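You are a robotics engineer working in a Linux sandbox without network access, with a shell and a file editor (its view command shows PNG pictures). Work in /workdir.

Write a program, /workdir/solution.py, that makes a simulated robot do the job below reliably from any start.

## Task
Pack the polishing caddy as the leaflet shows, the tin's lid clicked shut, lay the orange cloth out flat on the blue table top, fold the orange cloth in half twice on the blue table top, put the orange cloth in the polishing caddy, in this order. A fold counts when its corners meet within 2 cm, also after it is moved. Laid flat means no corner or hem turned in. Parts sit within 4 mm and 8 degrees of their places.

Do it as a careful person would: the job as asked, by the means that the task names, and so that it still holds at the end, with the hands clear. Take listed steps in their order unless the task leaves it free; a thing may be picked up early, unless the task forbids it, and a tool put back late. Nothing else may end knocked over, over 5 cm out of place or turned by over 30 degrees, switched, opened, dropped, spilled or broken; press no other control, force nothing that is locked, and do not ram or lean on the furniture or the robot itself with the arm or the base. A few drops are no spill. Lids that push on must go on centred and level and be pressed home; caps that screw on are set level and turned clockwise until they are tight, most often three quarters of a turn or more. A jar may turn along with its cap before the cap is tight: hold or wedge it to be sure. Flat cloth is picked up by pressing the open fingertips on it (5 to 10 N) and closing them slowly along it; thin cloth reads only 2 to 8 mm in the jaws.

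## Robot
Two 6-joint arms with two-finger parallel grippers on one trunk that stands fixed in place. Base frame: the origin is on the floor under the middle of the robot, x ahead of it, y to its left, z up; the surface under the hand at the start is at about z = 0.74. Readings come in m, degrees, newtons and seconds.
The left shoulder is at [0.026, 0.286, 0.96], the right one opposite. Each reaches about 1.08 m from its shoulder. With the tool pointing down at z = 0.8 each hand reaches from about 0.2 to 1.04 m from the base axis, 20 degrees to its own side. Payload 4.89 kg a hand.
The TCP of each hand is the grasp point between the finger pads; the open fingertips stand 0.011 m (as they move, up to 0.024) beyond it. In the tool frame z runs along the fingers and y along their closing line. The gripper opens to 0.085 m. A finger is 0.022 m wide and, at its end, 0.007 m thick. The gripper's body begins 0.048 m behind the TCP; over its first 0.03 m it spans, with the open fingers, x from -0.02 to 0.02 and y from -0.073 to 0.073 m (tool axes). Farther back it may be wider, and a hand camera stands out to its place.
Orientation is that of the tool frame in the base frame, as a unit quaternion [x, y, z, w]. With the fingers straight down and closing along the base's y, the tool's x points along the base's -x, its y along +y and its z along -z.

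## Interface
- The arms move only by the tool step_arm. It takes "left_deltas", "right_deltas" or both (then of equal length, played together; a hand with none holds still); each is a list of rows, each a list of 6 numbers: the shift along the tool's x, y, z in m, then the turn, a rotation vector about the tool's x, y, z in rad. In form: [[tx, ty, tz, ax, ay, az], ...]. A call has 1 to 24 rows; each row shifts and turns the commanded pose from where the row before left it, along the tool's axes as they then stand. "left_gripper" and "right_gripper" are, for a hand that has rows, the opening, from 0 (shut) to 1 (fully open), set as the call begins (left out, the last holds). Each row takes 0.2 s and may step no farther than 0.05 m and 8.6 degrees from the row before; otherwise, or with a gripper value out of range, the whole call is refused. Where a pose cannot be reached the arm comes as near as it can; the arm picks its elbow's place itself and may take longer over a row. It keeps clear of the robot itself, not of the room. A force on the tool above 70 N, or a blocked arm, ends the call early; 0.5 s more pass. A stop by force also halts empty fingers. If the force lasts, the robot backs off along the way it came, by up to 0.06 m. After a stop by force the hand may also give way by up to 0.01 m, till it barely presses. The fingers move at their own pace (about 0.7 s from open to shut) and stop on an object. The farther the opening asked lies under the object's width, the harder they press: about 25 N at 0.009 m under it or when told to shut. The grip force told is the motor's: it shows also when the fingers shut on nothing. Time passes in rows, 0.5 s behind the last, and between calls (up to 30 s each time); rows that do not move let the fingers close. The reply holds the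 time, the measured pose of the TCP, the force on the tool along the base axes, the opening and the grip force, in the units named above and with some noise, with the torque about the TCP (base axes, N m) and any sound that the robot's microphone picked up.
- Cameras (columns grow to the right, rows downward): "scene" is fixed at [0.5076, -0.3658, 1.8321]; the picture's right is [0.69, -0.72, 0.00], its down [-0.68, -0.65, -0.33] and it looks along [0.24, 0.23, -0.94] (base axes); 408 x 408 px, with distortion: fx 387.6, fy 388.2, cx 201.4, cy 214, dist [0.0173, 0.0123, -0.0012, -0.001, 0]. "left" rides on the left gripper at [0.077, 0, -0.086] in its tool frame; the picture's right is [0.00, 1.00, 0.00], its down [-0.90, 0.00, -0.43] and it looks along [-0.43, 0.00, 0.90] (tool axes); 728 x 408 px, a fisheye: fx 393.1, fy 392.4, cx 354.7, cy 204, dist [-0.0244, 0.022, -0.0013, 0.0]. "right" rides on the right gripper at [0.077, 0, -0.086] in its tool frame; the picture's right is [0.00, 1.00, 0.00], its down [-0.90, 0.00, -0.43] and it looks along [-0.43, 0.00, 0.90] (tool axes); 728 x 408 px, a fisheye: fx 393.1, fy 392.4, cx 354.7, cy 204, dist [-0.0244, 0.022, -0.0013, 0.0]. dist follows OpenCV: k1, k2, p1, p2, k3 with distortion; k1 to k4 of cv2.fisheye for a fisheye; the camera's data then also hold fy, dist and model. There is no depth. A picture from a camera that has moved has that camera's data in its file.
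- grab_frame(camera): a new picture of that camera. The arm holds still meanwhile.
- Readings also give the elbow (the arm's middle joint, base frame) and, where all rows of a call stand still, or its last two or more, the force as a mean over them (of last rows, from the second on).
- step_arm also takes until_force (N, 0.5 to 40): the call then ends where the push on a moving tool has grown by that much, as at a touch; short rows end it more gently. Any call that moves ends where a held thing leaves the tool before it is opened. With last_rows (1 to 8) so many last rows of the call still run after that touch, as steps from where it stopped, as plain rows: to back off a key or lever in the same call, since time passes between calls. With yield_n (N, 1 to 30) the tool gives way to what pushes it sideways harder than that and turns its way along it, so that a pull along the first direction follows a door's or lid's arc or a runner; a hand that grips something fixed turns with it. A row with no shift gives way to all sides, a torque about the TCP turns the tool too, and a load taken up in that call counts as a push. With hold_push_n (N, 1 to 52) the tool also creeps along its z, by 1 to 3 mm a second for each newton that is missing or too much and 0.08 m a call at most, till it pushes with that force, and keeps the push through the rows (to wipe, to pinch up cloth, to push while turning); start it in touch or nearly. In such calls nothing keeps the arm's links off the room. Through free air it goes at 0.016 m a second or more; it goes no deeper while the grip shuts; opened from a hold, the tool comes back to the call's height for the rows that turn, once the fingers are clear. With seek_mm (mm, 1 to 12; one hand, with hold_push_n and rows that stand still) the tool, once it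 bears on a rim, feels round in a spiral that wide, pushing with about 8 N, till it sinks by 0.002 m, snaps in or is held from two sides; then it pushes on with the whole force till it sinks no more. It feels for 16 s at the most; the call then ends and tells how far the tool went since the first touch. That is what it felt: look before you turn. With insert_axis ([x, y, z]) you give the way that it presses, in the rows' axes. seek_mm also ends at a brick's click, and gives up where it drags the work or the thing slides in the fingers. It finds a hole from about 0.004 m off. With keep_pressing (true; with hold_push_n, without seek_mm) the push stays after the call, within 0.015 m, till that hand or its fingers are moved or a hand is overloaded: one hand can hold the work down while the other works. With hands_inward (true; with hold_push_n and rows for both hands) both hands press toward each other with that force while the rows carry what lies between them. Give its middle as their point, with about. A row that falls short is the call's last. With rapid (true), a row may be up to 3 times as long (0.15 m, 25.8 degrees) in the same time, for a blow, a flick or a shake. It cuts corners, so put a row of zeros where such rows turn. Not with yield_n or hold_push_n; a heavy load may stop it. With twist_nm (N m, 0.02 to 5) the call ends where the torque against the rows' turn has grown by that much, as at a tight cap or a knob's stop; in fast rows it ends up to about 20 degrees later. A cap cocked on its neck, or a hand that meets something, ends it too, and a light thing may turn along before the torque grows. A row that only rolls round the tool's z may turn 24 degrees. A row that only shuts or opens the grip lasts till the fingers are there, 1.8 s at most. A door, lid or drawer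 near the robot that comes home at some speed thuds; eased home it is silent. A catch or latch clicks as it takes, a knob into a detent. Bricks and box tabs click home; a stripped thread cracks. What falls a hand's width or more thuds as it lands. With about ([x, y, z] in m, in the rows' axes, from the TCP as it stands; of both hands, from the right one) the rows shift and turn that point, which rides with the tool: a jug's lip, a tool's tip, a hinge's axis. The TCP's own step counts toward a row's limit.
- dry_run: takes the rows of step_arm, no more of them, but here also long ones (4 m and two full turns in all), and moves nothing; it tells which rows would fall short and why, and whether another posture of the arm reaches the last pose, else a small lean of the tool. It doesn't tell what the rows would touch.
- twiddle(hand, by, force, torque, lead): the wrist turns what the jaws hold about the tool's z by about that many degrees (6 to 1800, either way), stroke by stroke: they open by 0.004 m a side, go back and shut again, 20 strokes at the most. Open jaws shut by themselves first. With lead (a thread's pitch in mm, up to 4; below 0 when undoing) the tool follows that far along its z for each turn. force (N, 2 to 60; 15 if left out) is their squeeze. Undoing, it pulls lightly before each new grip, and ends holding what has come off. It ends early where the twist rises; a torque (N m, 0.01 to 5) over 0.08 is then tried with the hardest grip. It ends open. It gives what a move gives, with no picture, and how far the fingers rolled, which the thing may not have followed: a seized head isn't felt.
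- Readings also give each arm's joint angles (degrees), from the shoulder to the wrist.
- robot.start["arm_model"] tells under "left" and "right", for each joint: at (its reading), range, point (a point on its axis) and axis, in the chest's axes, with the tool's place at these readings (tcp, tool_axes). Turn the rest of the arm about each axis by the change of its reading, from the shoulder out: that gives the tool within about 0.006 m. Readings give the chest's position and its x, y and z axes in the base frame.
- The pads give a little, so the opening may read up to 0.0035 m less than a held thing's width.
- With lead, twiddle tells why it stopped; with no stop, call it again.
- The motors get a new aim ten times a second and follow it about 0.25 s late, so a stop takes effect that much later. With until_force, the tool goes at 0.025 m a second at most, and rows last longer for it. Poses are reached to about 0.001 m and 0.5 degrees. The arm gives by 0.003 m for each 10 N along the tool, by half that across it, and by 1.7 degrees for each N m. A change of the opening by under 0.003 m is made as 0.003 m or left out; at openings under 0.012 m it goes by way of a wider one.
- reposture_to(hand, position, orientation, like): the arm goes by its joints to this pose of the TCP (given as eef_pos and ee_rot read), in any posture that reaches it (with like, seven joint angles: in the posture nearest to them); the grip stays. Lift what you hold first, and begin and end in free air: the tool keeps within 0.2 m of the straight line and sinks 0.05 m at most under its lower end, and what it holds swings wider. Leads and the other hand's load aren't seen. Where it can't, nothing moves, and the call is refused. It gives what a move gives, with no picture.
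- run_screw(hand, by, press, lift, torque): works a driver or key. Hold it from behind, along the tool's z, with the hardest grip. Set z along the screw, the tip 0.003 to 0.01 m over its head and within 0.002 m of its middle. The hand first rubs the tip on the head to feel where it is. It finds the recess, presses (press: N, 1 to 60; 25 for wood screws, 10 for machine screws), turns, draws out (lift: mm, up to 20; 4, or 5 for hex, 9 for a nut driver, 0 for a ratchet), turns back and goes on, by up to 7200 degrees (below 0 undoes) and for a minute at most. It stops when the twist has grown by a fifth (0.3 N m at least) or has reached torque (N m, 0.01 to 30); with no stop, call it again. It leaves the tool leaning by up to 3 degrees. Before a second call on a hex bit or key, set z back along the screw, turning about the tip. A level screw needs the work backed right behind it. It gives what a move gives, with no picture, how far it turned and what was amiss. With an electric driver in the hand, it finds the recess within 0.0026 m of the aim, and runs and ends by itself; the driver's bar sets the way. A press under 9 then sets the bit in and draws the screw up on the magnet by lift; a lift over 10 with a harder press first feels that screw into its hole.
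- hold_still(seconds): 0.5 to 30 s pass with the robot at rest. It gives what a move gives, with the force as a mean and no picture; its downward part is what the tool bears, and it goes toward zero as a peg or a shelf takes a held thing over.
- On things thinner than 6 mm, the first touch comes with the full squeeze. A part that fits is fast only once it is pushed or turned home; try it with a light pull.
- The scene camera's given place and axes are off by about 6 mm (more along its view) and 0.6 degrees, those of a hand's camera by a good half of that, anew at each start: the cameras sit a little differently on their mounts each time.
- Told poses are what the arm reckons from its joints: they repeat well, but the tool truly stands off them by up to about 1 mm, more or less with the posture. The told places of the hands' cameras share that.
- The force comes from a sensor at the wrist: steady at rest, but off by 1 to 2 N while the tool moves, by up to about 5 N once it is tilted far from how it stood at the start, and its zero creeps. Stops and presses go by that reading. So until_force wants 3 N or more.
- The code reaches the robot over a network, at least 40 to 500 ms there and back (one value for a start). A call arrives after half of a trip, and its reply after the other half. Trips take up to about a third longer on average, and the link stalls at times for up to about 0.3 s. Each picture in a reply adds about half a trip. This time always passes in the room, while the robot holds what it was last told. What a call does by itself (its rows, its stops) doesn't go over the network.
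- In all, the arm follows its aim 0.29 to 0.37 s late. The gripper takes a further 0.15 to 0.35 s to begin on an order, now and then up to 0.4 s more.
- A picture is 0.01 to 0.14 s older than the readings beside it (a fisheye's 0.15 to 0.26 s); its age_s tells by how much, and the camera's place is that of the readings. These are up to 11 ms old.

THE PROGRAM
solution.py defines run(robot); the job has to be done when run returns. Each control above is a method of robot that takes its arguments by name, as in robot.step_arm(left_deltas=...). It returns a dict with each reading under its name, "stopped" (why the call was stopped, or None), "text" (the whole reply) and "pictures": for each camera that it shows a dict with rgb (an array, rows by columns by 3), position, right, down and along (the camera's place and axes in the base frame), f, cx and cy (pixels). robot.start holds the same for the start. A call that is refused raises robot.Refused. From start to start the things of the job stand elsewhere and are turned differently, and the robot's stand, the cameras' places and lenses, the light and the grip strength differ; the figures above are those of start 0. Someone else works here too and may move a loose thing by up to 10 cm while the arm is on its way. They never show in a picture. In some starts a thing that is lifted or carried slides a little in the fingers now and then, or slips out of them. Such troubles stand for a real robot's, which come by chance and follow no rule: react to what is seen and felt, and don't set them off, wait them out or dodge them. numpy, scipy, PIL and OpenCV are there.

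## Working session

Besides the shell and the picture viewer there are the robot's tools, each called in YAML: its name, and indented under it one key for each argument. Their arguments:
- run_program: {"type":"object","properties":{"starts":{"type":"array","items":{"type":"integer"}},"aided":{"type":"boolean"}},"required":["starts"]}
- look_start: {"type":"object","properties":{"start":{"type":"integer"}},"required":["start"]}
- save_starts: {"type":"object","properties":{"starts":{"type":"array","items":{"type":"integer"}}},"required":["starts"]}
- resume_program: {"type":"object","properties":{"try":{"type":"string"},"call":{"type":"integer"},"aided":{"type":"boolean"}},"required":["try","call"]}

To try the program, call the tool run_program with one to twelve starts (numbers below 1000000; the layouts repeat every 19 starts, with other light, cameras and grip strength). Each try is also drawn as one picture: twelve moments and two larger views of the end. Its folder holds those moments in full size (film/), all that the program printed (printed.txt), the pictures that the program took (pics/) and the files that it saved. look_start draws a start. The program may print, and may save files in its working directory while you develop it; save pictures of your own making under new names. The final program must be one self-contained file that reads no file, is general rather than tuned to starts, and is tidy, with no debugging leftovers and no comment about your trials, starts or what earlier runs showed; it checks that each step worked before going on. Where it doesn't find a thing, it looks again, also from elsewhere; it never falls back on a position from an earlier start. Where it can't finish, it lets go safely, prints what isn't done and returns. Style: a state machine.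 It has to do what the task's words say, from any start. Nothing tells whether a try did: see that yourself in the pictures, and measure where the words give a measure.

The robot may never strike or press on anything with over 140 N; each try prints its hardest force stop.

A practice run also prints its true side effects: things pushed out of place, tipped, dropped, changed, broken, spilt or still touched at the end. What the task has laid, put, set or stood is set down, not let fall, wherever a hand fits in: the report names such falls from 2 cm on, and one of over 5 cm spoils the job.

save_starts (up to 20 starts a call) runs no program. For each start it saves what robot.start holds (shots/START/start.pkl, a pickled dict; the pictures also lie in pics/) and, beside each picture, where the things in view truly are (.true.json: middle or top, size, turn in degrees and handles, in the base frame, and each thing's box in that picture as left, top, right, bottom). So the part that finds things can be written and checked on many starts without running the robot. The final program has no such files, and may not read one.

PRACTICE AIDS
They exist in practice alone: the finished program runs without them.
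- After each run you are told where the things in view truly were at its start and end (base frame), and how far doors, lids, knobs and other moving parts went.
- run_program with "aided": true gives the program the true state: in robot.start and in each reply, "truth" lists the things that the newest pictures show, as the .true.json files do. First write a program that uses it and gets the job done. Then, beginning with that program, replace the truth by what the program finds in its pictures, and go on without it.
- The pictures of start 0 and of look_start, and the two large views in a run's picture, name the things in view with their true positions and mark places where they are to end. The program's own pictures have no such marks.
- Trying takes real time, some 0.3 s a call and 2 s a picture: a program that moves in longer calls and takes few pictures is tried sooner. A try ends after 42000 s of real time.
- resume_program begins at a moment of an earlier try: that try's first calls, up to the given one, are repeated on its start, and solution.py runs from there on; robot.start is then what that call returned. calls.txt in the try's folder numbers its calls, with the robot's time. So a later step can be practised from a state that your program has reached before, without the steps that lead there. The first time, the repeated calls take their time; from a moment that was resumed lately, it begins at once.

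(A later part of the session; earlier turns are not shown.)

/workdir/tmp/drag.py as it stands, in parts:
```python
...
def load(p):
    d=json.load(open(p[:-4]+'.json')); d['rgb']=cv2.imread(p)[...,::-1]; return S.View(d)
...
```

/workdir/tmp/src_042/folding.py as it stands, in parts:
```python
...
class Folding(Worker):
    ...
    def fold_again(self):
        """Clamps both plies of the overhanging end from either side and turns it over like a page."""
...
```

```bash
cd /workdir; for s in 187 16 73 35; do echo "=== $s"; sed -n '/== fold_again/,/== take_packet/p' runs/044_start$s/log.txt | cut -c1-200; done
```

```text
=== 187
== fold_again  call 68
   . margin 0.0165
#69 t151.8 hop 23 {'right_gripper': 0.89, 'left_gripper': 0.89} l [0.4372, 0.3462, 0.9301] F[0.9, -0.7, -0.5] w0.0765 r [0.4378, 0.1475, 0.9311] F[1.9, -1.8, 0.5] w0.0765
  c own [[439, 166, 725], [436, 167, 729], [748, 160, 745], [747, 168, 743]] open 0.51 top 0.756 gap 312
#70 t154.3 hop 8 {} l [0.4378, 0.3459, 0.749] F[0.3, -0.1, -0.6] w0.0765 r [0.4375, 0.1472, 0.7496] F[2.2, -1.1, 0.7] w0.0765
  c own [[439, 166, 725], [436, 167, 729], [748, 160, 745], [747, 168, 743]] open 0.51 top 0.756 gap 312
#71 t156.1 clamp_overhang 5 {} l [0.4429, 0.2965, 0.7491] F[0.0, 0.1, -1.4] w0.0765 r [0.4434, 0.197, 0.7501] F[2.6, -1.3, 0.4] w0.0765
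  c own [[439, 168, 725], [436, 168, 728], [748, 160, 745], [747, 168, 743]] open 0.51 top 0.756 gap 312
#72 t158.0 clamp_overhang 5 {} l [0.4427, 0.2964, 0.7873] F[0.2, -0.7, -0.6] w0.0765 r [0.4432, 0.1969, 0.7882] F[1.8, -1.0, 0.5] w0.0765
  c own [[436, 171, 763], [435, 173, 766], [748, 160, 745], [747, 168, 743]] open 0.51 top 0.766 gap 313
#73 t159.7 clamp_overhang 1 {'right_gripper': 0.49, 'left_gripper': 0.49} l [0.4414, 0.3124, 0.7784] F[0.3, -0.9, -0.3] w0.0424 r [0.4418, 0.1812, 0.7788] F[2.2, -1.3, 0.4] w0.0424
  c own [[436, 187, 761], [436, 186, 771], [748, 160, 745], [747, 168, 743]] open 0.5 top 0.771 gap 314
#74 t161.3 clamp_overhang 1 {'right_gripper': 0.31, 'left_gripper': 0.31} l [0.4401, 0.3186, 0.7725] F[-0.1, -1.1, -0.2] w0.0264 r [0.4408, 0.175, 0.7733] F[2.0, -1.0, 0.4] w0.0264
  c own [[435, 185, 761], [436, 185, 770], [748, 160, 745], [747, 168, 743]] open 0.5 top 0.77 gap 314
#75 t163.0 clamp_overhang 1 {'right_gripper': 0.15, 'left_gripper': 0.15} l [0.4398, 0.3224, 0.7676] F[0.1, -0.2, -0.5] w0.0131 r [0.4407, 0.1709, 0.7683] F[2.3, -1.1, 0.4] w0.0131
  c own [[436, 185, 762], [436, 182, 768], [748, 160, 745], [747, 168, 743]] open 0.5 top 0.768 gap 313
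#76 t164.9 clamp_overhang 1 {'right_gripper': 0.0, 'left_gripper': 0.0} l [0.4398, 0.3257, 0.7632] F[0.0, -0.3, -0.7] w0.0019 r [0.4406, 0.1682, 0.7648] F[2.4, -1.5, 0.3] w0.0024
  c own [[434, 179, 757], [434, 175, 761], [748, 160, 745], [747, 168, 743]] open 0.51 top 0.761 gap 314
#77 t166.2 clamp_overhang 2 {} l [0.4398, 0.3257, 0.7632] F[-0.2, -0.3, -0.1] w0.0019 r [0.4405, 0.1682, 0.7648] F[2.4, -1.6, 0.3] w0.0024
  c own [[434, 180, 757], [434, 175, 761], [748, 160, 745], [747, 168, 743]] open 0.51 top 0.761 gap 314
#78 t171.8 fold_again 24 {} l [0.7514, 0.3225, 0.7695] F[-0.7, -8.3, -0.8] w0.0019 r [0.7327, 0.1598, 0.7718] F[2.5, 6.1, 0.9] w0.0024
  c own [[742, 170, 764], [737, 165, 767], [748, 159, 744], [747, 168, 742]] open 0.25 top 0.769 gap 27
#79 t173.7 unclamp 2 {'left_gripper': 0.21, 'right_gripper': 0.21} l [0.7509, 0.3204, 0.777] F[0.3, -0.9, -1.3] w0.0179 r [0.7327, 0.1624, 0.7773] F[1.9, -1.7, -0.3] w0.0184
  c own [[749, 166, 766], [747, 164, 767], [748, 159, 744], [747, 168, 742]] open 0.26 top 0.767 gap 25
#80 t175.4 fold_again 4 {} l [0.7553, 0.3619, 0.7764] F[0.3, -0.7, -0.3] w0.0179 r [0.7371, 0.1203, 0.7776] F[2.2, -1.3, -0.1] w0.0184
  c own [[747, 164, 751], [747, 158, 749], [748, 159, 743], [747, 168, 741]] open 0.25 top 0.766 gap 12
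#81 t176.6 fold_again 2 {} l [0.7552, 0.3619, 0.867] F[0.1, 0.2, -1.0] w0.0179 r [0.7372, 0.1204, 0.8676] F[1.7, -1.6, -0.7] w0.0184
  c own [[747, 164, 751], [747, 158, 749], [748, 159, 743], [747, 168, 741]] open 0.25 top 0.766 gap 12
#82 t177.9 hop 2 {} r [0.7374, 0.1203, 0.9308] F[2.0, -2.1, -0.5] w0.0184
  c own [[747, 164, 751], [747, 158, 749], [748, 159, 743], [747, 168, 741]] open 0.25 top 0.766 gap 12
#83 t181.3 hop 13 {'right_gripper': 1.0} r [0.4996, -0.4494, 1.0003] F[0.1, -0.4, -0.2] w0.0851
  c own [[747, 164, 751], [747, 158, 749], [748, 159, 743], [747, 168, 741]] open 0.25 top 0.766 gap 12
#84 t182.6 hop 2 {} l [0.755, 0.3615, 0.93] F[0.1, -0.7, -1.5] w0.0179
  c own [[747, 164, 751], [747, 158, 749], [748, 159, 743], [747, 168, 741]] open 0.25 top 0.766 gap 12
#85 t186.1 hop 13 {'left_gripper': 1.0} l [0.6763, 0.2041, 0.9942] F[0.1, -0.1, -1.1] w0.0848
  c own [[747, 164, 751], [747, 158, 749], [748, 159, 743], [747, 168, 741]] open 0.25 top 0.766 gap 12
#87 pic p06_fold_again_l
   caddy [0.789, -0.351, 21.0] err [1.0, 1.0] 0.0
   seen [[746, 159], [761, 321], [609, 324], [606, 159]] area 0.0252 edge 0.46 shape 2
   err [[-2.3, 0.0], [1.7, 2.0], [-3.8, 5.0], [1.2, 0.0]]
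   CLOTH own [[747, 164, 751], [747, 158, 749], [748, 159, 743], [747, 168, 741]] open 0.25 top 0.766 gap 12
   -> swing_packet cpu 0.3
== swing_packet  call 87
#88 t189.9 hop 7 {'left_gripper': 0.0} l [0.7133, 0.1998, 0.9302] F[-0.3, 0.0, -0.8] w0.0
  c own [[747, 164, 751], [747, 158, 749], [748, 159, 743], [747, 168, 741]] open 0.25 top 0.766 gap 12
#89 t192.2 hop 6 {} l [0.713, 0.1997, 0.7945] F[-0.2, 0.2, 0.2] w0.0
  c own [[747, 164, 751], [747, 158, 749], [748, 159, 743], [747, 168, 741]] open 0.25 top 0.766 gap 12
#90 t193.3 slide 1 {} l [0.713, 0.1999, 0.782] F[0.1, 0.1, -0.1] w0.0
  c own [[747, 164, 752], [748, 158, 751], [748, 159, 743], [747, 168, 741]] open 0.25 top 0.766 gap 14
#92 t196.5 slide 5 {'until_force': 3} l [0.7134, 0.1996, 0.7686] F[-0.4, 0.0, 1.8] w0.0 stopped in row 5 (left hand): the force on the tool changed by as much as was asked; the commanded pose now lies
  c own [[752, 164, 746], [766, 164, 741], [748, 159, 743], [747, 168, 741]] open 0.26 top 0.766 gap 19
#93 t197.7 slide 2 {'hold_push_n': 3.8} l [0.7133, 0.1995, 0.7681] F[-0.6, 0.3, 4.0] w0.0
  c own [[752, 164, 747], [766, 164, 741], [748, 159, 743], [747, 168, 741]] open 0.26 top 0.766 gap 19
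#94 t202.4 slide 19 {'hold_push_n': 3.8} l [0.4707, 0.2259, 0.7677] F[1.7, -0.9, 4.3] w0.0
  c own [[430, 193, 747], [428, 179, 739], [426, 197, 740], [435, 197, 738]] open 0.27 top 0.766 gap 19
#95 t203.9 slide 3 {} l [0.4695, 0.2266, 0.8267] F[-0.2, -0.4, -1.0] w0.0
  c own [[431, 193, 736], [430, 180, 730], [427, 198, 732], [436, 198, 733]] open 0.27 top 0.766 gap 19
#96 t205.3 hop 3 {} l [0.4695, 0.2268, 0.9299] F[-0.4, 0.2, -1.3] w0.0
  c own [[431, 193, 736], [430, 180, 730], [427, 198, 732], [436, 198, 733]] open 0.27 top 0.766 gap 19
#97 t207.8 hop 8 {'left_gripper': 1.0} l [0.4815, 0.2556, 0.9944] F[-0.9, -0.5, -0.9] w0.0851
  c own [[431, 193, 736], [430, 180, 730], [427, 198, 732], [436, 198, 733]] open 0.27 top 0.766 gap 19
#99 pic p07_swing_packet_l
   caddy [0.789, -0.351, 21.0] err [1.0, 1.0] 0.0
   seen [[585, 158], [614, 305], [449, 338], [428, 183]] area 0.0262 edge 0.46 shape 2
   err [[3.3, -2.2], [7.8, -0.2], [-0.2, 0.8], [-2.2, 3.3]]
   CLOTH own [[431, 193, 736], [430, 180, 730], [427, 198, 732], [436, 198, 733]] open 0.27 top 0.766 gap 19
   -> take_packet cpu 0.2
== take_packet  call 99
=== 16
== fold_again  call 68
   . margin 0.0177
#69 t162.8 hop 23 {'right_gripper': 0.89, 'left_gripper': 0.89} l [0.4387, 0.3448, 0.9308] F[-0.6, -3.5, 0.4] w0.0764 r [0.4406, 0.1483, 0.9321] F[-1.7, -0.9, -0.5] w0.0764
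  c own [[441, 167, 731], [439, 167, 735], [752, 162, 744], [751, 170, 742]] open 0.51 top 0.756 gap 313
#70 t165.5 hop 8 {} l [0.4388, 0.3443, 0.7501] F[-0.3, -3.1, 0.9] w0.0764 r [0.4409, 0.1492, 0.7512] F[-0.9, 0.6, 0.0] w0.0764
  c own [[441, 167, 731], [439, 167, 735], [752, 162, 744], [751, 170, 742]] open 0.51 top 0.756 gap 313
#71 t167.5 clamp_overhang 5 {} l [0.4438, 0.2951, 0.7493] F[-0.8, -2.7, 0.7] w0.076 r [0.4464, 0.1983, 0.751] F[-0.9, -0.7, 0.0] w0.0764
  c own [[441, 167, 731], [439, 167, 735], [752, 162, 744], [751, 170, 742]] open 0.51 top 0.756 gap 313
#72 t169.6 clamp_overhang 5 {} l [0.4434, 0.295, 0.7878] F[-0.6, -3.4, 0.3] w0.0764 r [0.4461, 0.1988, 0.7899] F[-1.4, -1.2, -1.7] w0.0764
  c own [[441, 172, 765], [441, 173, 767], [752, 162, 744], [751, 170, 742]] open 0.51 top 0.767 gap 312
#73 t171.5 clamp_overhang 1 {'right_gripper': 0.49, 'left_gripper': 0.49} l [0.4419, 0.3113, 0.7784] F[-0.7, -3.4, 0.9] w0.0424 r [0.4447, 0.1825, 0.7805] F[-2.2, -0.3, -0.6] w0.0424
  c own [[441, 172, 765], [441, 173, 768], [752, 162, 744], [751, 170, 742]] open 0.51 top 0.768 gap 312
#74 t173.4 clamp_overhang 1 {'right_gripper': 0.31, 'left_gripper': 0.31} l [0.4415, 0.3174, 0.7733] F[-0.7, -3.3, 0.9] w0.0265 r [0.4436, 0.1764, 0.7747] F[-1.5, -0.3, -0.3] w0.0265
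  c own [[441, 172, 764], [441, 173, 767], [752, 162, 744], [751, 170, 742]] open 0.51 top 0.767 gap 312
#75 t175.3 clamp_overhang 1 {'right_gripper': 0.15, 'left_gripper': 0.15} l [0.4408, 0.3211, 0.7679] F[-0.7, -3.6, 0.6] w0.0132 r [0.4434, 0.1726, 0.7696] F[-1.1, -0.1, -0.3] w0.0132
  c own [[441, 173, 764], [441, 173, 767], [752, 162, 744], [751, 170, 742]] open 0.5 top 0.767 gap 312
#76 t177.3 clamp_overhang 1 {'right_gripper': 0.0, 'left_gripper': 0.0} l [0.4404, 0.324, 0.7639] F[-0.3, -3.5, 0.4] w0.002 r [0.4431, 0.1697, 0.7654] F[-1.6, -0.8, -0.4] w0.0024
  c own [[441, 171, 763], [441, 171, 764], [752, 162, 744], [751, 170, 742]] open 0.51 top 0.764 gap 311
#77 t178.7 clamp_overhang 2 {} l [0.4404, 0.324, 0.7639] F[-0.4, -3.4, 0.7] w0.002 r [0.4431, 0.1697, 0.7655] F[-1.6, -0.8, -0.2] w0.0024
  c own [[441, 171, 763], [441, 171, 765], [752, 162, 744], [751, 170, 742]] open 0.51 top 0.765 gap 311
#78 t184.5 fold_again 24 {} l [0.7586, 0.325, 0.7699] F[-1.1, -10.7, 0.7] w0.002 r [0.7413, 0.1612, 0.7734] F[-1.6, 6.8, -0.6] w0.0024
  c own [[746, 164, 772], [740, 162, 772], [753, 161, 744], [751, 170, 742]] open 0.26 top 0.772 gap 32
#79 t186.0 unclamp 2 {'left_gripper': 0.21, 'right_gripper': 0.21} l [0.7578, 0.3225, 0.7771] F[0.1, -2.9, 0.7] w0.0181 r [0.7413, 0.1645, 0.7793] F[-0.7, -0.7, -0.6] w0.0176
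  c own [[750, 173, 775], [744, 169, 772], [753, 161, 744], [751, 170, 742]] open 0.27 top 0.775 gap 33
#80 t187.8 fold_again 4 {} l [0.762, 0.3638, 0.7767] F[0.5, -3.2, 0.9] w0.0181 r [0.7448, 0.1232, 0.7794] F[-2.0, -0.3, 0.4] w0.0176
  c own [[754, 160, 745], [752, 159, 744], [753, 161, 742], [751, 170, 741]] open 0.27 top 0.768 gap 11
#81 t189.2 fold_again 2 {} l [0.7624, 0.3643, 0.8669] F[0.0, -3.5, 0.9] w0.0181 r [0.7451, 0.1225, 0.8692] F[-1.6, -1.4, -0.7] w0.0176
  c own [[754, 160, 745], [752, 159, 744], [753, 161, 742], [751, 170, 741]] open 0.27 top 0.768 gap 11
#82 t190.7 hop 2 {} r [0.7451, 0.1228, 0.9322] F[-1.1, -0.6, -1.4] w0.0176
  c own [[754, 160, 745], [752, 159, 744], [753, 161, 742], [751, 170, 741]] open 0.27 top 0.768 gap 11
#83 t194.5 hop 14 {'right_gripper': 1.0} r [0.4986, -0.4492, 0.9995] F[0.0, 0.1, -0.3] w0.0853
  c own [[754, 160, 745], [752, 159, 744], [753, 161, 742], [751, 170, 741]] open 0.27 top 0.768 gap 11
#84 t195.9 hop 2 {} l [0.7625, 0.364, 0.9298] F[-0.2, -3.1, 0.5] w0.0181
  c own [[754, 160, 745], [752, 159, 744], [753, 161, 742], [751, 170, 741]] open 0.27 top 0.768 gap 11
#85 t199.6 hop 13 {'left_gripper': 1.0} l [0.6789, 0.2063, 0.9949] F[0.1, -0.2, 0.0] w0.0853
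  c own [[754, 160, 745], [752, 159, 744], [753, 161, 742], [751, 170, 741]] open 0.27 top 0.768 gap 11
#87 pic p06_fold_again_l
   caddy [0.789, -0.351, 21.0] err [0.0, 0.0] 0.0
   seen [[752, 161], [765, 323], [611, 330], [599, 165]] area 0.0254 edge 0.46 shape 2
   err [[-2.4, 0.8], [-0.9, 0.8], [-7.4, 8.3], [-3.4, 3.3]]
   CLOTH own [[754, 160, 745], [752, 159, 744], [753, 161, 742], [751, 170, 741]] open 0.27 top 0.768 gap 11
   -> swing_packet cpu 0.3
== swing_packet  call 87
#88 t204.1 hop 7 {'left_gripper': 0.0} l [0.7183, 0.1996, 0.9305] F[0.1, -0.1, 0.3] w0.0
  c own [[754, 160, 745], [752, 159, 744], [753, 161, 742], [751, 170, 741]] open 0.27 top 0.768 gap 11
#89 t206.4 hop 6 {} l [0.7183, 0.1997, 0.7956] F[0.3, 0.2, 0.0] w0.0
  c own [[754, 160, 745], [752, 159, 744], [753, 161, 742], [751, 170, 741]] open 0.27 top 0.768 gap 11
#90 t207.6 slide 1 {} l [0.7184, 0.1995, 0.7818] F[0.3, 0.3, 0.3] w0.0
  c own [[754, 160, 745], [752, 159, 744], [753, 161, 742], [751, 170, 741]] open 0.27 top 0.768 gap 11
#92 t211.1 slide 5 {'until_force': 3} l [0.7184, 0.1994, 0.7684] F[-0.3, -0.2, 2.0] w0.0 stopped in row 5 (left hand): the force on the tool changed by as much as was asked; the commanded pose now lie
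  c own [[754, 161, 747], [752, 160, 744], [753, 162, 743], [751, 170, 741]] open 0.27 top 0.768 gap 11
#93 t212.5 slide 2 {'hold_push_n': 4.2} l [0.7184, 0.1993, 0.768] F[-0.7, 0.0, 3.9] w0.0
  c own [[754, 161, 747], [752, 160, 744], [753, 162, 743], [751, 170, 741]] open 0.27 top 0.768 gap 11
#94 t217.3 slide 19 {'hold_push_n': 4.2} l [0.4702, 0.2273, 0.7681] F[1.1, -0.7, 3.0] w0.0
  c own [[426, 198, 746], [426, 200, 742], [428, 199, 741], [436, 199, 739]] open 0.27 top 0.768 gap 12
#95 t219.0 slide 3 {} l [0.4693, 0.2274, 0.8266] F[0.4, 0.1, -0.5] w0.0
  c own [[427, 198, 736], [428, 200, 734], [429, 199, 733], [437, 200, 734]] open 0.26 top 0.768 gap 10
#96 t220.6 hop 3 {} l [0.4698, 0.2278, 0.9289] F[0.0, -0.3, 0.0] w0.0
  c own [[427, 198, 736], [428, 200, 734], [429, 199, 733], [437, 200, 734]] open 0.26 top 0.768 gap 10
#97 t223.2 hop 8 {'left_gripper': 1.0} l [0.4814, 0.2568, 0.9933] F[-0.2, -0.1, -0.3] w0.0853
  c own [[427, 198, 736], [428, 200, 734], [429, 199, 733], [437, 200, 734]] open 0.26 top 0.768 gap 10
#99 pic p07_swing_packet_l
   caddy [0.789, -0.351, 21.0] err [0.0, 0.0] 0.0
   seen [[584, 157], [621, 309], [456, 351], [426, 201]] area 0.0259 edge 0.46 shape 2
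   err [[0.8, -1.5], [12.3, 5.0], [0.3, 2.0], [-0.7, 3.0]]
   CLOTH own [[427, 198, 736], [428, 200, 734], [429, 199, 733], [437, 200, 734]] open 0.26 top 0.768 gap 10
   -> take_packet cpu 0.2
== take_packet  call 99
=== 73
== fold_again  call 68
   . margin 0.0132
#69 t141.5 hop 23 {'right_gripper': 0.89, 'left_gripper': 0.89} l [0.4381, 0.3061, 0.9299] F[-0.8, 0.4, 1.6] w0.0765 r [0.4372, 0.1028, 0.9301] F[-0.2, -0.6, 1.0] w0.0765
  c own [[440, 126, 725], [437, 126, 729], [748, 121, 745], [747, 130, 743]] open 0.51 top 0.756 gap 311
#70 t143.8 hop 8 {} l [0.4379, 0.3059, 0.7495] F[-0.7, 0.8, 2.3] w0.0765 r [0.4375, 0.1036, 0.7487] F[0.1, -1.2, 1.1] w0.0765
  c own [[440, 126, 725], [437, 126, 729], [748, 121, 745], [747, 130, 743]] open 0.51 top 0.756 gap 311
#71 t145.4 clamp_overhang 5 {} l [0.4426, 0.2564, 0.7493] F[-0.6, 1.7, 1.7] w0.0765 r [0.4427, 0.1534, 0.7491] F[-0.1, -0.7, 1.1] w0.0765
  c own [[440, 126, 725], [437, 126, 729], [748, 121, 745], [747, 130, 743]] open 0.51 top 0.756 gap 311
#72 t147.1 clamp_overhang 5 {} l [0.4429, 0.257, 0.787] F[-0.4, 0.6, 0.5] w0.0765 r [0.4428, 0.1531, 0.7874] F[0.0, -0.8, 1.2] w0.0765
  c own [[437, 132, 762], [436, 131, 765], [748, 121, 745], [747, 130, 743]] open 0.51 top 0.765 gap 312
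#73 t148.5 clamp_overhang 1 {'right_gripper': 0.49, 'left_gripper': 0.49} l [0.441, 0.2724, 0.7782] F[-0.6, 0.3, 1.7] w0.0425 r [0.4407, 0.1371, 0.7777] F[-0.4, -0.5, 1.2] w0.0425
  c own [[434, 143, 758], [435, 138, 766], [748, 121, 745], [747, 130, 743]] open 0.51 top 0.766 gap 315
#74 t150.0 clamp_overhang 1 {'right_gripper': 0.31, 'left_gripper': 0.31} l [0.4407, 0.2781, 0.7728] F[-0.4, 0.2, 1.9] w0.0265 r [0.4405, 0.1312, 0.7726] F[0.0, -0.9, 1.2] w0.0265
  c own [[435, 142, 759], [436, 138, 767], [748, 121, 745], [747, 130, 743]] open 0.51 top 0.767 gap 314
#75 t151.4 clamp_overhang 1 {'right_gripper': 0.15, 'left_gripper': 0.15} l [0.44, 0.2827, 0.7676] F[-0.2, 0.5, 2.0] w0.0133 r [0.4397, 0.1273, 0.767] F[-0.2, -1.3, 1.7] w0.0133
  c own [[434, 141, 759], [435, 138, 766], [748, 121, 745], [747, 130, 743]] open 0.51 top 0.766 gap 314
#76 t152.8 clamp_overhang 1 {'right_gripper': 0.0, 'left_gripper': 0.0} l [0.4401, 0.2851, 0.7634] F[-0.4, 0.5, 2.1] w0.002 r [0.44, 0.124, 0.7629] F[-0.3, -0.8, 1.0] w0.0024
  c own [[434, 136, 755], [435, 131, 759], [748, 121, 745], [747, 130, 743]] open 0.51 top 0.759 gap 314
#77 t153.9 clamp_overhang 2 {} l [0.4401, 0.2851, 0.7634] F[-0.5, 0.5, 2.4] w0.002 r [0.44, 0.124, 0.763] F[-0.1, -0.5, 0.9] w0.0024
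  c own [[434, 136, 755], [435, 131, 759], [748, 121, 745], [747, 130, 743]] open 0.51 top 0.759 gap 314
#78 t159.3 fold_again 24 {} l [0.7539, 0.2863, 0.7701] F[-1.6, -5.6, 1.1] w0.0024 r [0.7376, 0.1193, 0.7717] F[0.8, 5.1, 1.3] w0.0024
  c own [[744, 130, 764], [739, 125, 766], [747, 119, 744], [746, 128, 742]] open 0.26 top 0.767 gap 25
#79 t161.0 unclamp 2 {'left_gripper': 0.21, 'right_gripper': 0.21} l [0.7529, 0.2834, 0.7768] F[-1.2, 0.3, 1.8] w0.0184 r [0.7363, 0.1224, 0.7773] F[0.2, -1.2, 1.0] w0.0177
  c own [[741, 129, 767], [737, 125, 769], [747, 119, 745], [746, 128, 743]] open 0.27 top 0.769 gap 27
#80 t162.4 fold_again 4 {} l [0.7577, 0.325, 0.7769] F[-0.8, 0.3, 1.4] w0.0184 r [0.741, 0.0809, 0.777] F[0.1, -0.9, 1.2] w0.0177
  c own [[746, 124, 746], [745, 118, 744], [747, 119, 743], [746, 128, 741]] open 0.27 top 0.766 gap 10
#81 t164.3 fold_again 2 {} l [0.7574, 0.3249, 0.8659] F[-0.4, 1.0, 1.9] w0.0184 r [0.7405, 0.0818, 0.8657] F[0.2, -0.7, 1.4] w0.0177
  c own [[746, 124, 746], [745, 118, 744], [747, 119, 743], [746, 128, 741]] open 0.27 top 0.766 gap 10
#82 t165.3 hop 2 {} r [0.7406, 0.0813, 0.9291] F[0.0, -0.7, 0.5] w0.0177
  c own [[746, 124, 746], [745, 118, 744], [747, 119, 743], [746, 128, 741]] open 0.27 top 0.766 gap 10
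#83 t168.5 hop 13 {'right_gripper': 1.0} r [0.499, -0.4499, 0.9978] F[0.5, 0.3, 1.1] w0.0853
  c own [[746, 124, 746], [745, 118, 744], [747, 119, 743], [746, 128, 741]] open 0.27 top 0.766 gap 10
#84 t169.8 hop 2 {} l [0.7581, 0.325, 0.929] F[-0.7, 0.6, 1.5] w0.0184
  c own [[746, 124, 746], [745, 118, 744], [747, 119, 743], [746, 128, 741]] open 0.27 top 0.766 gap 10
#85 t173.0 hop 13 {'left_gripper': 1.0} l [0.6781, 0.1667, 0.9931] F[-0.1, 0.6, -0.2] w0.0853
  c own [[746, 124, 746], [745, 118, 744], [747, 119, 743], [746, 128, 741]] open 0.27 top 0.766 gap 10
#87 pic p06_fold_again_l
   caddy [0.789, -0.351, 21.0] err [1.0, 1.0] 0.0
   seen [[744, 119], [770, 279], [615, 300], [593, 132]] area 0.0258 edge 0.46 shape 2
   err [[-2.6, -0.1], [1.9, 0.4], [-3.6, 13.4], [-1.1, 2.4]]
   CLOTH own [[746, 124, 746], [745, 118, 744], [747, 119, 743], [746, 128, 741]] open 0.27 top 0.766 gap 10
   -> swing_packet cpu 0.3
== swing_packet  call 87
#88 t177.1 hop 7 {'left_gripper': 0.0} l [0.7135, 0.1607, 0.9302] F[-0.4, 0.5, 0.6] w0.0
  c own [[746, 124, 746], [745, 118, 744], [747, 119, 743], [746, 128, 741]] open 0.27 top 0.766 gap 10
#89 t179.0 hop 6 {} l [0.7131, 0.1614, 0.795] F[-0.3, -0.5, 0.7] w0.0
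  c own [[746, 124, 746], [745, 118, 744], [747, 119, 743], [746, 128, 741]] open 0.27 top 0.766 gap 10
#90 t179.8 slide 1 {} l [0.7134, 0.1612, 0.7825] F[-0.3, 0.2, 0.7] w0.0
  c own [[746, 124, 746], [745, 118, 744], [747, 119, 743], [746, 128, 741]] open 0.27 top 0.766 gap 10
#92 t182.6 slide 5 {'until_force': 3} l [0.7135, 0.1614, 0.7686] F[-0.6, 0.2, 2.7] w0.0 stopped in row 5 (left hand): the force on the tool changed by as much as was asked; the commanded pose now lies
  c own [[746, 124, 746], [745, 118, 744], [747, 119, 743], [746, 128, 741]] open 0.27 top 0.766 gap 10
#93 t183.7 slide 2 {'hold_push_n': 4.5} l [0.7135, 0.1614, 0.7681] F[-1.2, 0.1, 4.9] w0.0
  c own [[746, 124, 749], [744, 118, 747], [747, 119, 744], [746, 128, 741]] open 0.27 top 0.766 gap 11
#94 t188.1 slide 19 {'hold_push_n': 4.5} l [0.47, 0.1904, 0.7678] F[0.5, 0.0, 3.5] w0.0
  c own [[430, 161, 746], [425, 162, 744], [426, 159, 741], [435, 159, 739]] open 0.27 top 0.766 gap 11
#95 t189.4 slide 3 {} l [0.4699, 0.191, 0.8269] F[-0.6, 0.2, 0.2] w0.0
  c own [[432, 161, 737], [426, 162, 733], [428, 159, 732], [436, 159, 733]] open 0.27 top 0.766 gap 10
#96 t190.6 hop 3 {} l [0.4697, 0.191, 0.9295] F[-1.2, -0.4, 0.1] w0.0
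  c own [[432, 161, 737], [427, 162, 733], [428, 159, 732], [436, 159, 733]] open 0.27 top 0.766 gap 9
#97 t192.9 hop 8 {'left_gripper': 1.0} l [0.4817, 0.2199, 0.9936] F[-0.6, 0.0, 0.0] w0.0853
  c own [[432, 161, 737], [427, 162, 733], [428, 159, 732], [436, 159, 733]] open 0.27 top 0.766 gap 9
#99 pic p07_swing_packet_l
   caddy [0.789, -0.351, 21.0] err [1.0, 1.0] 0.0
   seen [[587, 125], [617, 278], [452, 314], [428, 161]] area 0.0262 edge 0.46 shape 2
   err [[4.8, -0.7], [12.8, 4.3], [2.8, 3.3], [-0.2, 2.3]]
   CLOTH own [[432, 161, 737], [427, 162, 733], [428, 159, 732], [436, 159, 733]] open 0.27 top 0.766 gap 9
   -> take_packet cpu 0.1
== take_packet  call 99
=== 35
== fold_again  call 68
   . margin 0.0142
#69 t165.8 hop 23 {'right_gripper': 0.89, 'left_gripper': 0.89} l [0.4387, 0.3467, 0.9302] F[0.8, -0.5, -0.7] w0.0764 r [0.4383, 0.1443, 0.931] F[-0.6, 0.4, 0.2] w0.0759
  c own [[439, 167, 725], [437, 166, 729], [749, 159, 745], [747, 168, 743]] open 0.5 top 0.756 gap 312
#70 t168.5 hop 8 {} l [0.4375, 0.3471, 0.7495] F[0.5, -0.6, -1.0] w0.0764 r [0.4392, 0.1445, 0.75] F[-1.0, 0.6, 0.1] w0.0759
  c own [[439, 167, 725], [437, 166, 729], [749, 159, 745], [747, 168, 743]] open 0.5 top 0.756 gap 312
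#71 t170.5 clamp_overhang 5 {} l [0.4431, 0.2967, 0.7493] F[0.4, -0.1, -0.8] w0.0764 r [0.4437, 0.1941, 0.7502] F[-0.5, 0.6, -0.5] w0.0759
  c own [[439, 167, 725], [437, 166, 729], [749, 159, 745], [747, 168, 743]] open 0.5 top 0.756 gap 312
#72 t173.3 clamp_overhang 5 {} l [0.4437, 0.2971, 0.7873] F[0.4, -0.2, -1.4] w0.0764 r [0.4441, 0.1949, 0.7884] F[-0.8, 0.4, -0.5] w0.0759
  c own [[436, 174, 763], [436, 173, 766], [749, 159, 745], [747, 168, 743]] open 0.51 top 0.766 gap 314
#73 t175.1 clamp_overhang 1 {'right_gripper': 0.49, 'left_gripper': 0.49} l [0.4415, 0.3132, 0.7782] F[0.8, -0.6, -0.6] w0.0424 r [0.4425, 0.179, 0.7788] F[-1.1, 0.9, 0.0] w0.0421
  c own [[434, 183, 760], [436, 180, 768], [749, 159, 745], [747, 168, 743]] open 0.5 top 0.768 gap 316
#74 t176.8 clamp_overhang 1 {'right_gripper': 0.31, 'left_gripper': 0.31} l [0.4409, 0.3194, 0.773] F[0.7, -0.9, -0.7] w0.0265 r [0.4419, 0.1727, 0.7737] F[-1.1, 0.6, -0.1] w0.026
  c own [[435, 182, 761], [436, 179, 769], [749, 159, 745], [747, 168, 743]] open 0.5 top 0.769 gap 315
#75 t178.6 clamp_overhang 1 {'right_gripper': 0.15, 'left_gripper': 0.15} l [0.4403, 0.3233, 0.7676] F[0.8, -0.9, -1.3] w0.0133 r [0.4416, 0.1685, 0.7684] F[-1.0, 0.9, 0.1] w0.0127
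  c own [[435, 182, 760], [436, 178, 768], [749, 159, 745], [747, 168, 743]] open 0.5 top 0.768 gap 315
#76 t180.5 clamp_overhang 1 {'right_gripper': 0.0, 'left_gripper': 0.0} l [0.4405, 0.3263, 0.7635] F[0.5, -0.4, -0.3] w0.0021 r [0.4414, 0.1655, 0.7642] F[-1.1, 1.1, 0.2] w0.0023
  c own [[434, 176, 756], [434, 171, 761], [749, 159, 745], [747, 168, 743]] open 0.51 top 0.761 gap 315
#77 t181.9 clamp_overhang 2 {} l [0.4405, 0.3263, 0.7635] F[0.5, -0.8, -0.9] w0.0021 r [0.4414, 0.1655, 0.7642] F[-1.1, 1.1, -0.1] w0.0023
  c own [[434, 176, 756], [434, 171, 761], [749, 159, 745], [747, 168, 743]] open 0.51 top 0.761 gap 315
#78 t187.8 fold_again 24 {} l [0.7569, 0.3223, 0.7692] F[0.1, -7.0, -0.3] w0.0021 r [0.738, 0.1568, 0.7722] F[-0.6, 7.0, 0.1] w0.0023
  c own [[748, 167, 764], [742, 161, 767], [751, 159, 743], [748, 167, 741]] open 0.25 top 0.772 gap 27
#79 t189.8 unclamp 2 {'left_gripper': 0.21, 'right_gripper': 0.21} l [0.7565, 0.3203, 0.7763] F[0.2, 0.0, -0.7] w0.0179 r [0.7378, 0.1606, 0.7782] F[-0.8, 0.6, 0.0] w0.0185
  c own [[752, 162, 769], [742, 159, 769], [751, 159, 743], [748, 167, 741]] open 0.26 top 0.772 gap 29
#80 t191.5 fold_again 4 {} l [0.7606, 0.3618, 0.7761] F[-0.1, -0.9, 0.1] w0.0179 r [0.7419, 0.1194, 0.778] F[-0.9, 1.0, -0.1] w0.0185
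  c own [[752, 161, 748], [750, 155, 747], [751, 159, 743], [748, 167, 741]] open 0.26 top 0.772 gap 13
#81 t192.9 fold_again 2 {} l [0.7612, 0.3621, 0.8658] F[0.6, -0.5, -1.3] w0.0179 r [0.7423, 0.1191, 0.868] F[-1.0, 0.5, -0.6] w0.0185
  c own [[752, 161, 748], [750, 155, 747], [751, 159, 743], [748, 167, 741]] open 0.26 top 0.772 gap 13
#82 t194.5 hop 2 {} r [0.7423, 0.119, 0.9311] F[-0.7, 0.7, -0.9] w0.0185
  c own [[752, 161, 748], [750, 155, 747], [751, 159, 743], [748, 167, 741]] open 0.26 top 0.772 gap 13
#83 t198.1 hop 13 {'right_gripper': 1.0} r [0.4985, -0.4497, 0.9997] F[-1.0, -0.3, 0.5] w0.0853
  c own [[752, 161, 748], [750, 155, 747], [751, 159, 743], [748, 167, 741]] open 0.26 top 0.772 gap 13
#84 t199.5 hop 2 {} l [0.7608, 0.3618, 0.9299] F[0.4, -1.0, -0.8] w0.0179
  c own [[752, 161, 748], [750, 155, 747], [751, 159, 743], [748, 167, 741]] open 0.26 top 0.772 gap 13
#85 t203.1 hop 13 {'left_gripper': 1.0} l [0.6788, 0.2038, 0.9934] F[0.0, 0.3, -0.2] w0.0848
  c own [[752, 161, 748], [750, 155, 747], [751, 159, 743], [748, 167, 741]] open 0.26 top 0.772 gap 13
#87 pic p06_fold_again_l
   caddy [0.789, -0.351, 21.0] err [0.0, 0.0] 0.0
   seen [[610, 154], [753, 159], [762, 321], [621, 325]] area 0.0253 edge 0.46 shape 2
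   err [[2.2, -0.9], [2.7, 3.6], [2.7, 1.6], [4.7, 14.1]]
   CLOTH own [[752, 161, 748], [750, 155, 747], [751, 159, 743], [748, 167, 741]] open 0.26 top 0.772 gap 13
   -> swing_packet cpu 0.3
ROLL h12 [620.7, 325.1] [0.9995, -0.0319] 88.172
#88 t207.5 hop 3 {'left_gripper': 0.0} l [0.6316, 0.3086, 0.9303] F[-0.6, -0.2, 0.2] w0.0
#89 t209.5 hop 5 {} l [0.6317, 0.3084, 0.8066] F[-0.1, 0.0, 0.8] w0.0
#90 t212.4 roll 10 {} l [0.6473, 0.3074, 0.7766] F[-0.9, -0.4, -0.1] w0.0
#91 t214.2 roll 4 {} l [0.6479, 0.3079, 0.8262] F[-0.2, 0.0, -0.4] w0.0
#92 t216.0 hop 3 {} l [0.6474, 0.308, 0.9307] F[-0.2, -0.4, 0.0] w0.0
#93 t217.9 hop 3 {'left_gripper': 1.0} l [0.6862, 0.2008, 0.9943] F[-0.6, 0.3, 0.0] w0.0853
#95 pic p07_rolled_l
== swing_packet  call 95
#96 t222.4 hop 7 {'left_gripper': 0.0} l [0.7202, 0.1968, 0.9305] F[-0.6, 0.1, 0.5] w0.0
  c own [[752, 161, 747], [751, 155, 746], [751, 159, 743], [748, 167, 741]] open 0.25 top 0.767 gap 13
#97 t224.7 hop 6 {} l [0.7197, 0.1966, 0.7947] F[0.0, 0.2, 0.4] w0.0
  c own [[752, 161, 747], [751, 155, 746], [751, 159, 743], [748, 167, 741]] open 0.25 top 0.767 gap 13
#98 t225.8 slide 1 {} l [0.7197, 0.1966, 0.7813] F[0.1, 0.0, 0.2] w0.0
  c own [[753, 160, 750], [752, 155, 748], [751, 159, 743], [748, 167, 741]] open 0.25 top 0.767 gap 14
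#100 t229.4 slide 5 {'until_force': 3} l [0.7207, 0.1964, 0.7676] F[-0.5, -0.2, 2.7] w0.0 stopped in row 5 (left hand): the force on the tool changed by as much as was asked; the commanded pose now li
  c own [[758, 158, 745], [771, 160, 741], [751, 159, 743], [748, 167, 741]] open 0.26 top 0.767 gap 24
#101 t230.8 slide 2 {'hold_push_n': 4.2} l [0.7207, 0.1964, 0.7675] F[-0.2, -0.1, 3.2] w0.0
  c own [[758, 159, 745], [771, 160, 741], [751, 159, 743], [748, 167, 741]] open 0.26 top 0.767 gap 24
#102 t235.7 slide 19 {'hold_push_n': 4.2} l [0.4697, 0.2251, 0.7675] F[0.4, 0.3, 4.0] w0.0
  c own [[426, 194, 744], [426, 181, 735], [427, 201, 739], [436, 202, 739]] open 0.27 top 0.766 gap 23
#103 t237.2 slide 3 {} l [0.4694, 0.2251, 0.8262] F[0.1, -0.2, -0.2] w0.0
  c own [[427, 194, 733], [430, 181, 728], [429, 201, 731], [437, 202, 733]] open 0.27 top 0.767 gap 22
#104 t238.9 hop 3 {} l [0.4692, 0.2252, 0.9298] F[-0.4, 0.1, -0.2] w0.0
  c own [[427, 194, 733], [430, 181, 727], [429, 201, 731], [437, 202, 733]] open 0.27 top 0.767 gap 22
#105 t241.5 hop 8 {'left_gripper': 1.0} l [0.4817, 0.2551, 0.9939] F[-0.4, -0.3, -0.2] w0.0853
  c own [[427, 194, 733], [430, 181, 727], [429, 201, 731], [437, 202, 733]] open 0.27 top 0.767 gap 22
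#107 pic p08_swing_packet_l
   caddy [0.789, -0.351, 21.0] err [0.0, 0.0] 0.0
   seen [[588, 166], [612, 299], [447, 341], [429, 184]] area 0.0261 edge 0.46 shape 2
   err [[4.3, -1.1], [15.3, -10.6], [0.3, -0.6], [-0.7, 2.9]]
   CLOTH own [[427, 194, 733], [430, 181, 727], [429, 201, 731], [437, 202, 733]] open 0.27 top 0.767 gap 22
   -> take_packet cpu 0.2
== take_packet  call 107
```

```bash
cd /workdir; cat > an25.py <<'EOF'
"""fold 2: corner positions through the clamp against the offsets after the swing"""
import sys,re,glob,ast,numpy as np,pickle
def uv(d,tag):
    P=sorted(glob.glob(f'{d}/p*_{tag}_*.pkl'),key=lambda s:int(re.search(r'/p(\d+)_',s)[1]))
    if not P: return None
    c=pickle.load(open(P[-1],'rb'))['all']['orange cloth']; C=np.array(c['own_corners']); w=C[:,:2].mean(0)-c['centre'][:2]; a=np.arctan2(w[1],w[0])+np.pi/4
    R=np.array([[np.cos(a),-np.sin(a)],[np.sin(a),np.cos(a)]]); return (C[:,:2]-C[3,:2])@R*1000
rows=[]
for run in sys.argv[1:]:
  for d in sorted(glob.glob(f'runs/{run}_start*'),key=lambda s:int(s.split('start')[1])):
    try: L=open(d+'/log.txt').read()
    except: continue
    m=re.search(r'== fold_again(.*?)-> ',L,re.S)
    if not m: continue
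    ls=m[1].split('\n'); ev=[]
    for a,b in zip(ls,ls[1:]):
        if a.startswith('#') and ' c own' in b:
            r=re.search(r' r (\[.*?\])',a); ev.append((a.split()[2],a,np.array(ast.literal_eval(r[1]))*1000 if r else None,np.array(ast.literal_eval(re.search(r'own (\[\[.*?\]\])',b)[1]))))
    cl=[e for e in ev if e[0]=='clamp_overhang']; ft=[e for e in ev if e[0]=='fold_again']
    q0,q=uv(d,'fold_again'),uv(d,'swing_packet')
    if len(cl)<6 or q is None: continue
    pre,lift,first,last=cl[0],cl[1],cl[2],cl[-1]; t=last[2]
    k=np.argsort(pre[3][:,0])[:2]; k=np.sort(k); far=[i for i in range(4) if i not in k]
    f=lambda e:' '.join(f'{p[0]-t[0]:+3.0f},{p[1]-t[1]:+3.0f},{p[2]-740:+3.0f}' for p in e[3][k])
    drag=(ft[-1][3][far]-pre[3][far]).mean(0)
    rows.append((q[1,0],f"{d[5:].replace('_start','/'):8} pre {f(pre)} | lift {f(lift)} | 1st {f(first)} | shut {f(last)} | drag {drag[0]:+3.0f} | f2 A{q0[0,0]:+3.0f} B{q0[1,0]:+3.0f} | sw A{q[0,0]:+3.0f} B{q[1,0]:+3.0f},{q[1,1]:+3.0f}"))
for _,r in sorted(rows): print(r)
EOF
python3 an25.py 041 043 044
```

```text
041/16   pre  +2, -1,-11  -0, -1, -6 | lift  +2, +4,+24  +2, +4,+26 | 1st  +3,+15,+25  +4,+13,+31 | shut  -0, +7,+18  +1, +4,+21 | drag  -1 | f2 A -9 B-12 | sw A -9 B-10,-13
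041/187  pre  +1, +2,-12  -1, +1, -8 | lift  -2, +6,+19  -1, +6,+22 | 1st  -4,+17,+18  -2,+11,+24 | shut  -4,+11,+14  -2, +6,+19 | drag  -2 | f2 A -5 B -5 | sw A -5 B -5,-10
043/16   pre  +1, -1,-12  -1, -1, -7 | lift  -1, +3,+21  -1, +4,+23 | 1st  -2, +5,+20  -1, +5,+23 | shut  -3, +7,+17  -2, +4,+20 | drag  -6 | f2 A -1 B -2 | sw A -2 B -3,-14
044/73   pre  +0, +2,-15  -3, +2,-11 | lift  -3, +8,+22  -4, +7,+25 | 1st  -6,+19,+18  -5,+14,+26 | shut  -6,+12,+15  -5, +7,+19 | drag  -1 | f2 A +0 B +0 | sw A -1 B -1, -9
043/130  pre  +0, +0,-13  -2, +0, -9 | lift  -2, +5,+23  -2, +5,+26 | 1st  -4,+21,+21  -0,+17,+31 | shut  -6,+11,+17  -2, +5,+22 | drag  -2 | f2 A -1 B -1 | sw A -1 B -1, -8
041/35   pre  +2, -3,-14  -1, +1,-11 | lift  -1, +2,+23  -2, +5,+23 | 1st  -2,+17,+21  -1,+16,+28 | shut  -3, +9,+17  -3, +6,+19 | drag  -2 | f2 A -2 B -2 | sw A -2 B -1, -9
043/73   pre  +1, +0,-12  -1, -0, -8 | lift  -0, +4,+22  -1, +4,+25 | 1st  -3,+20,+17  -2,+14,+27 | shut  -3,+12,+14  -2, +4,+20 | drag  -2 | f2 A -1 B -0 | sw A -3 B -0,-12
041/130  pre  +4, -2,-10  +2, +0, -7 | lift  +4, +3,+22  +2, +5,+24 | 1st  +4,+15,+23  +4,+15,+28 | shut  +2, +8,+17  +2, +5,+20 | drag  -2 | f2 A -7 B -1 | sw A -8 B -0,-12
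044/92   pre  -0, +2,-13  -1, +1, -9 | lift  -3, +6,+20  -2, +5,+23 | 1st  -3,+12,+20  -3,+10,+24 | shut  -4, +9,+16  -3, +5,+20 | drag  -2 | f2 A -0 B -1 | sw A -2 B -0, -8
044/130  pre  -1, -1,-13  -4, -0, -9 | lift  -4, +4,+22  -4, +5,+25 | 1st  -5,+13,+22  -4,+12,+27 | shut  -4, +7,+18  -5, +5,+21 | drag  -5 | f2 A -0 B -1 | sw A -1 B +0,-11
041/149  pre  +0, +3,-16  -3, +3,-11 | lift  -4, +8,+21  -4, +9,+24 | 1st  -6,+19,+18  -5,+14,+25 | shut  -7,+13,+15  -5, +8,+19 | drag  +0 | f2 A +2 B +0 | sw A +1 B +1, -6
043/225  pre  +1, +0,-13  -2, -0, -9 | lift  -0, +6,+23  -1, +6,+26 | 1st  -2,+20,+20  -1,+16,+30 | shut  -3,+12,+17  -3, +6,+21 | drag  -4 | f2 A +3 B +2 | sw A +3 B +1, -7
041/73   pre  +2, +3,-16  -2, +0,-13 | lift  -3, +6,+22  -4, +5,+26 | 1st  -5,+19,+17  -4,+16,+28 | shut  -5,+14,+15  -5, +6,+22 | drag  -0 | f2 A +2 B +1 | sw A +1 B +1, -8
041/168  pre  +1, -0,-13  -2, +1, -9 | lift  -2, +5,+23  -2, +5,+25 | 1st  -3,+19,+21  -1,+16,+30 | shut  -4,+11,+16  -3, +6,+21 | drag  -2 | f2 A +1 B +0 | sw A +1 B +2, -4
044/16   pre  -2, -3, -9  -4, -3, -5 | lift  -2, +2,+25  -2, +3,+27 | 1st  -2, +2,+25  -2, +3,+28 | shut  -2, +1,+23  -2, +1,+25 | drag  +0 | f2 A +4 B +2 | sw A +4 B +2, -9
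043/187  pre  +1, -1,-12  -4, +0, -8 | lift  -2, +3,+22  -4, +4,+25 | 1st  -3,+19,+20  -3,+16,+29 | shut  -4,+11,+16  -4, +7,+20 | drag  -8 | f2 A +2 B +4 | sw A +1 B +3, -7
043/149  pre  +1, +3,-13  -0, +2, -8 | lift  -2, +7,+20  -1, +6,+22 | 1st  -3,+17,+18  -2,+11,+24 | shut  -4,+12,+15  -3, +7,+19 | drag  -7 | f2 A +7 B +5 | sw A +6 B +4, -5
044/111  pre  -3, +2,-15  -6, -1,-13 | lift  -6, +4,+25  -7, +3,+27 | 1st  -4,+17,+28  -3,+14,+35 | shut  -6, +8,+20  -6, +4,+24 | drag  -1 | f2 A +6 B +6 | sw A +5 B +5, -6
041/111  pre  -2, +2,-17  -4, +0,-14 | lift  -7, +6,+23  -7, +6,+26 | 1st  -8,+16,+20  -6,+14,+29 | shut  -9,+10,+16  -7, +6,+20 | drag  -2 | f2 A +7 B +6 | sw A +7 B +7, -4
041/92   pre  -2, +2,-12  -4, +2, -7 | lift  -4, +6,+20  -4, +6,+22 | 1st  -4,+14,+19  -4,+11,+24 | shut  -6, +9,+16  -4, +6,+19 | drag  -2 | f2 A+10 B +7 | sw A +9 B +7, -6
043/206  pre  +1, -1,-15  -2, +1,-11 | lift  -3, +4,+22  -3, +5,+24 | 1st  -4,+17,+20  -3,+15,+28 | shut  -6, +9,+16  -4, +6,+20 | drag  +6 | f2 A -4 B -8 | sw A +5 B +8,-12
041/225  pre  -1, +2,-17  -4, +1,-11 | lift  -6, +6,+19  -6, +5,+21 | 1st  -7,+11,+18  -7, +9,+22 | shut  -8, +9,+15  -7, +5,+18 | drag  +8 | f2 A -1 B -3 | sw A +8 B+11, -7
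043/111  pre  +1, +2,-17  -2, -0,-11 | lift  -4, +5,+22  -4, +4,+24 | 1st  -6,+17,+20  -3,+13,+29 | shut  -6,+11,+16  -4, +5,+21 | drag  +4 | f2 A -3 B -7 | sw A +5 B+11, -8
044/149  pre  -2, -1,-10  -4, +0, -7 | lift  -4, +4,+21  -4, +4,+23 | 1st  -4,+16,+20  -4,+12,+27 | shut  -6,+10,+16  -6, +6,+19 | drag  -8 | f2 A+10 B+12 | sw A +8 B+11, -8
044/54   pre  +1, -2,-13  -2, +1,-10 | lift  -2, +2,+23  -3, +5,+24 | 1st  -2,+10,+23  -2,+11,+27 | shut  -2, +6,+19  -4, +5,+21 | drag  -8 | f2 A+11 B+12 | sw A+10 B+11, -3
044/168  pre  +1, +2,-16  -2, +2,-13 | lift  -3, +6,+21  -5, +6,+23 | 1st  -5,+18,+20  -4,+15,+27 | shut  -5,+11,+15  -5, +6,+19 | drag  +6 | f2 A -4 B -8 | sw A +6 B+11, -7
041/206  pre  -2, +2,-16  +3, -0, -5 | lift  -4, +5,+23  +5, +5,+25 | 1st  -3,+16,+24  +6,+15,+29 | shut  -6,+10,+18  +4, +7,+20 | drag +14 | f2 A+18 B+14 | sw A+17 B+13, -0
041/54   pre  +1, +5,-19  +0, +3,-18 | lift  -4, +5,+22  -6, +5,+24 | 1st  -4, +6,+22  -6, +5,+24 | shut  -4, +5,+19  -6, +5,+21 | drag  -0 | f2 A+11 B+14 | sw A+10 B+13, -4
043/92   pre  -3, +1,-16  -5, -1,-11 | lift  -7, +4,+23  -5, +4,+26 | 1st  -8,+13,+23  -5,+11,+30 | shut  -8, +8,+18  -6, +4,+22 | drag -12 | f2 A+15 B+15 | sw A+14 B+15, -1
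043/35   pre  -2, -3,-11  -4, -1, -8 | lift  -3, +1,+24  -4, +5,+26 | 1st  -3,+10,+27  -3,+12,+29 | shut  -4, +5,+21  -5, +4,+22 | drag  -4 | f2 A+10 B+15 | sw A +9 B+15, -5
044/225  pre  -0, +1,-15  -5, -0,-11 | lift  -3, +4,+23  -5, +5,+27 | 1st  -4,+18,+23  -3,+19,+32 | shut  -7,+10,+17  -7, +6,+21 | drag  +4 | f2 A +3 B +2 | sw A+12 B+16, -6
044/187  pre  -2, -0,-15  -4, -0,-12 | lift  -4, +3,+23  -6, +5,+26 | 1st  -4,+19,+21  -4,+18,+31 | shut  -6,+12,+17  -6, +7,+21 | drag  +0 | f2 A +0 B +1 | sw A +6 B+19, -3
044/206  pre  -3, +0,-14  -6, +0,-11 | lift  -7, +4,+22  -8, +5,+25 | 1st  -7, +5,+21  -8, +5,+25 | shut  -8, +7,+18  -9, +5,+21 | drag  +4 | f2 A +2 B -1 | sw A +9 B+19, -8
043/54   pre  +1, +1,-13  -1, +1, -9 | lift  -1, +6,+23  -1, +6,+25 | 1st  -2, +6,+22  -1, +6,+25 | shut  -3, +8,+20  -3, +6,+22 | drag  +0 | f2 A+10 B +9 | sw A+20 B+20, +3
043/168  pre  -1, +2,-16  -4, +1,-11 | lift  -6, +6,+20  -6, +5,+22 | 1st  -7,+14,+18  -6,+11,+25 | shut  -8,+10,+15  -7, +6,+19 | drag  +0 | f2 A +9 B +8 | sw A+19 B+20, -0
044/35   pre  -2, +2,-15  -4, +0,-11 | lift  -5, +8,+23  -5, +8,+26 | 1st  -7,+18,+20  -5,+14,+28 | shut  -7,+10,+16  -7, +6,+21 | drag  +2 | f2 A +4 B +3 | sw A+10 B+22, -3
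```

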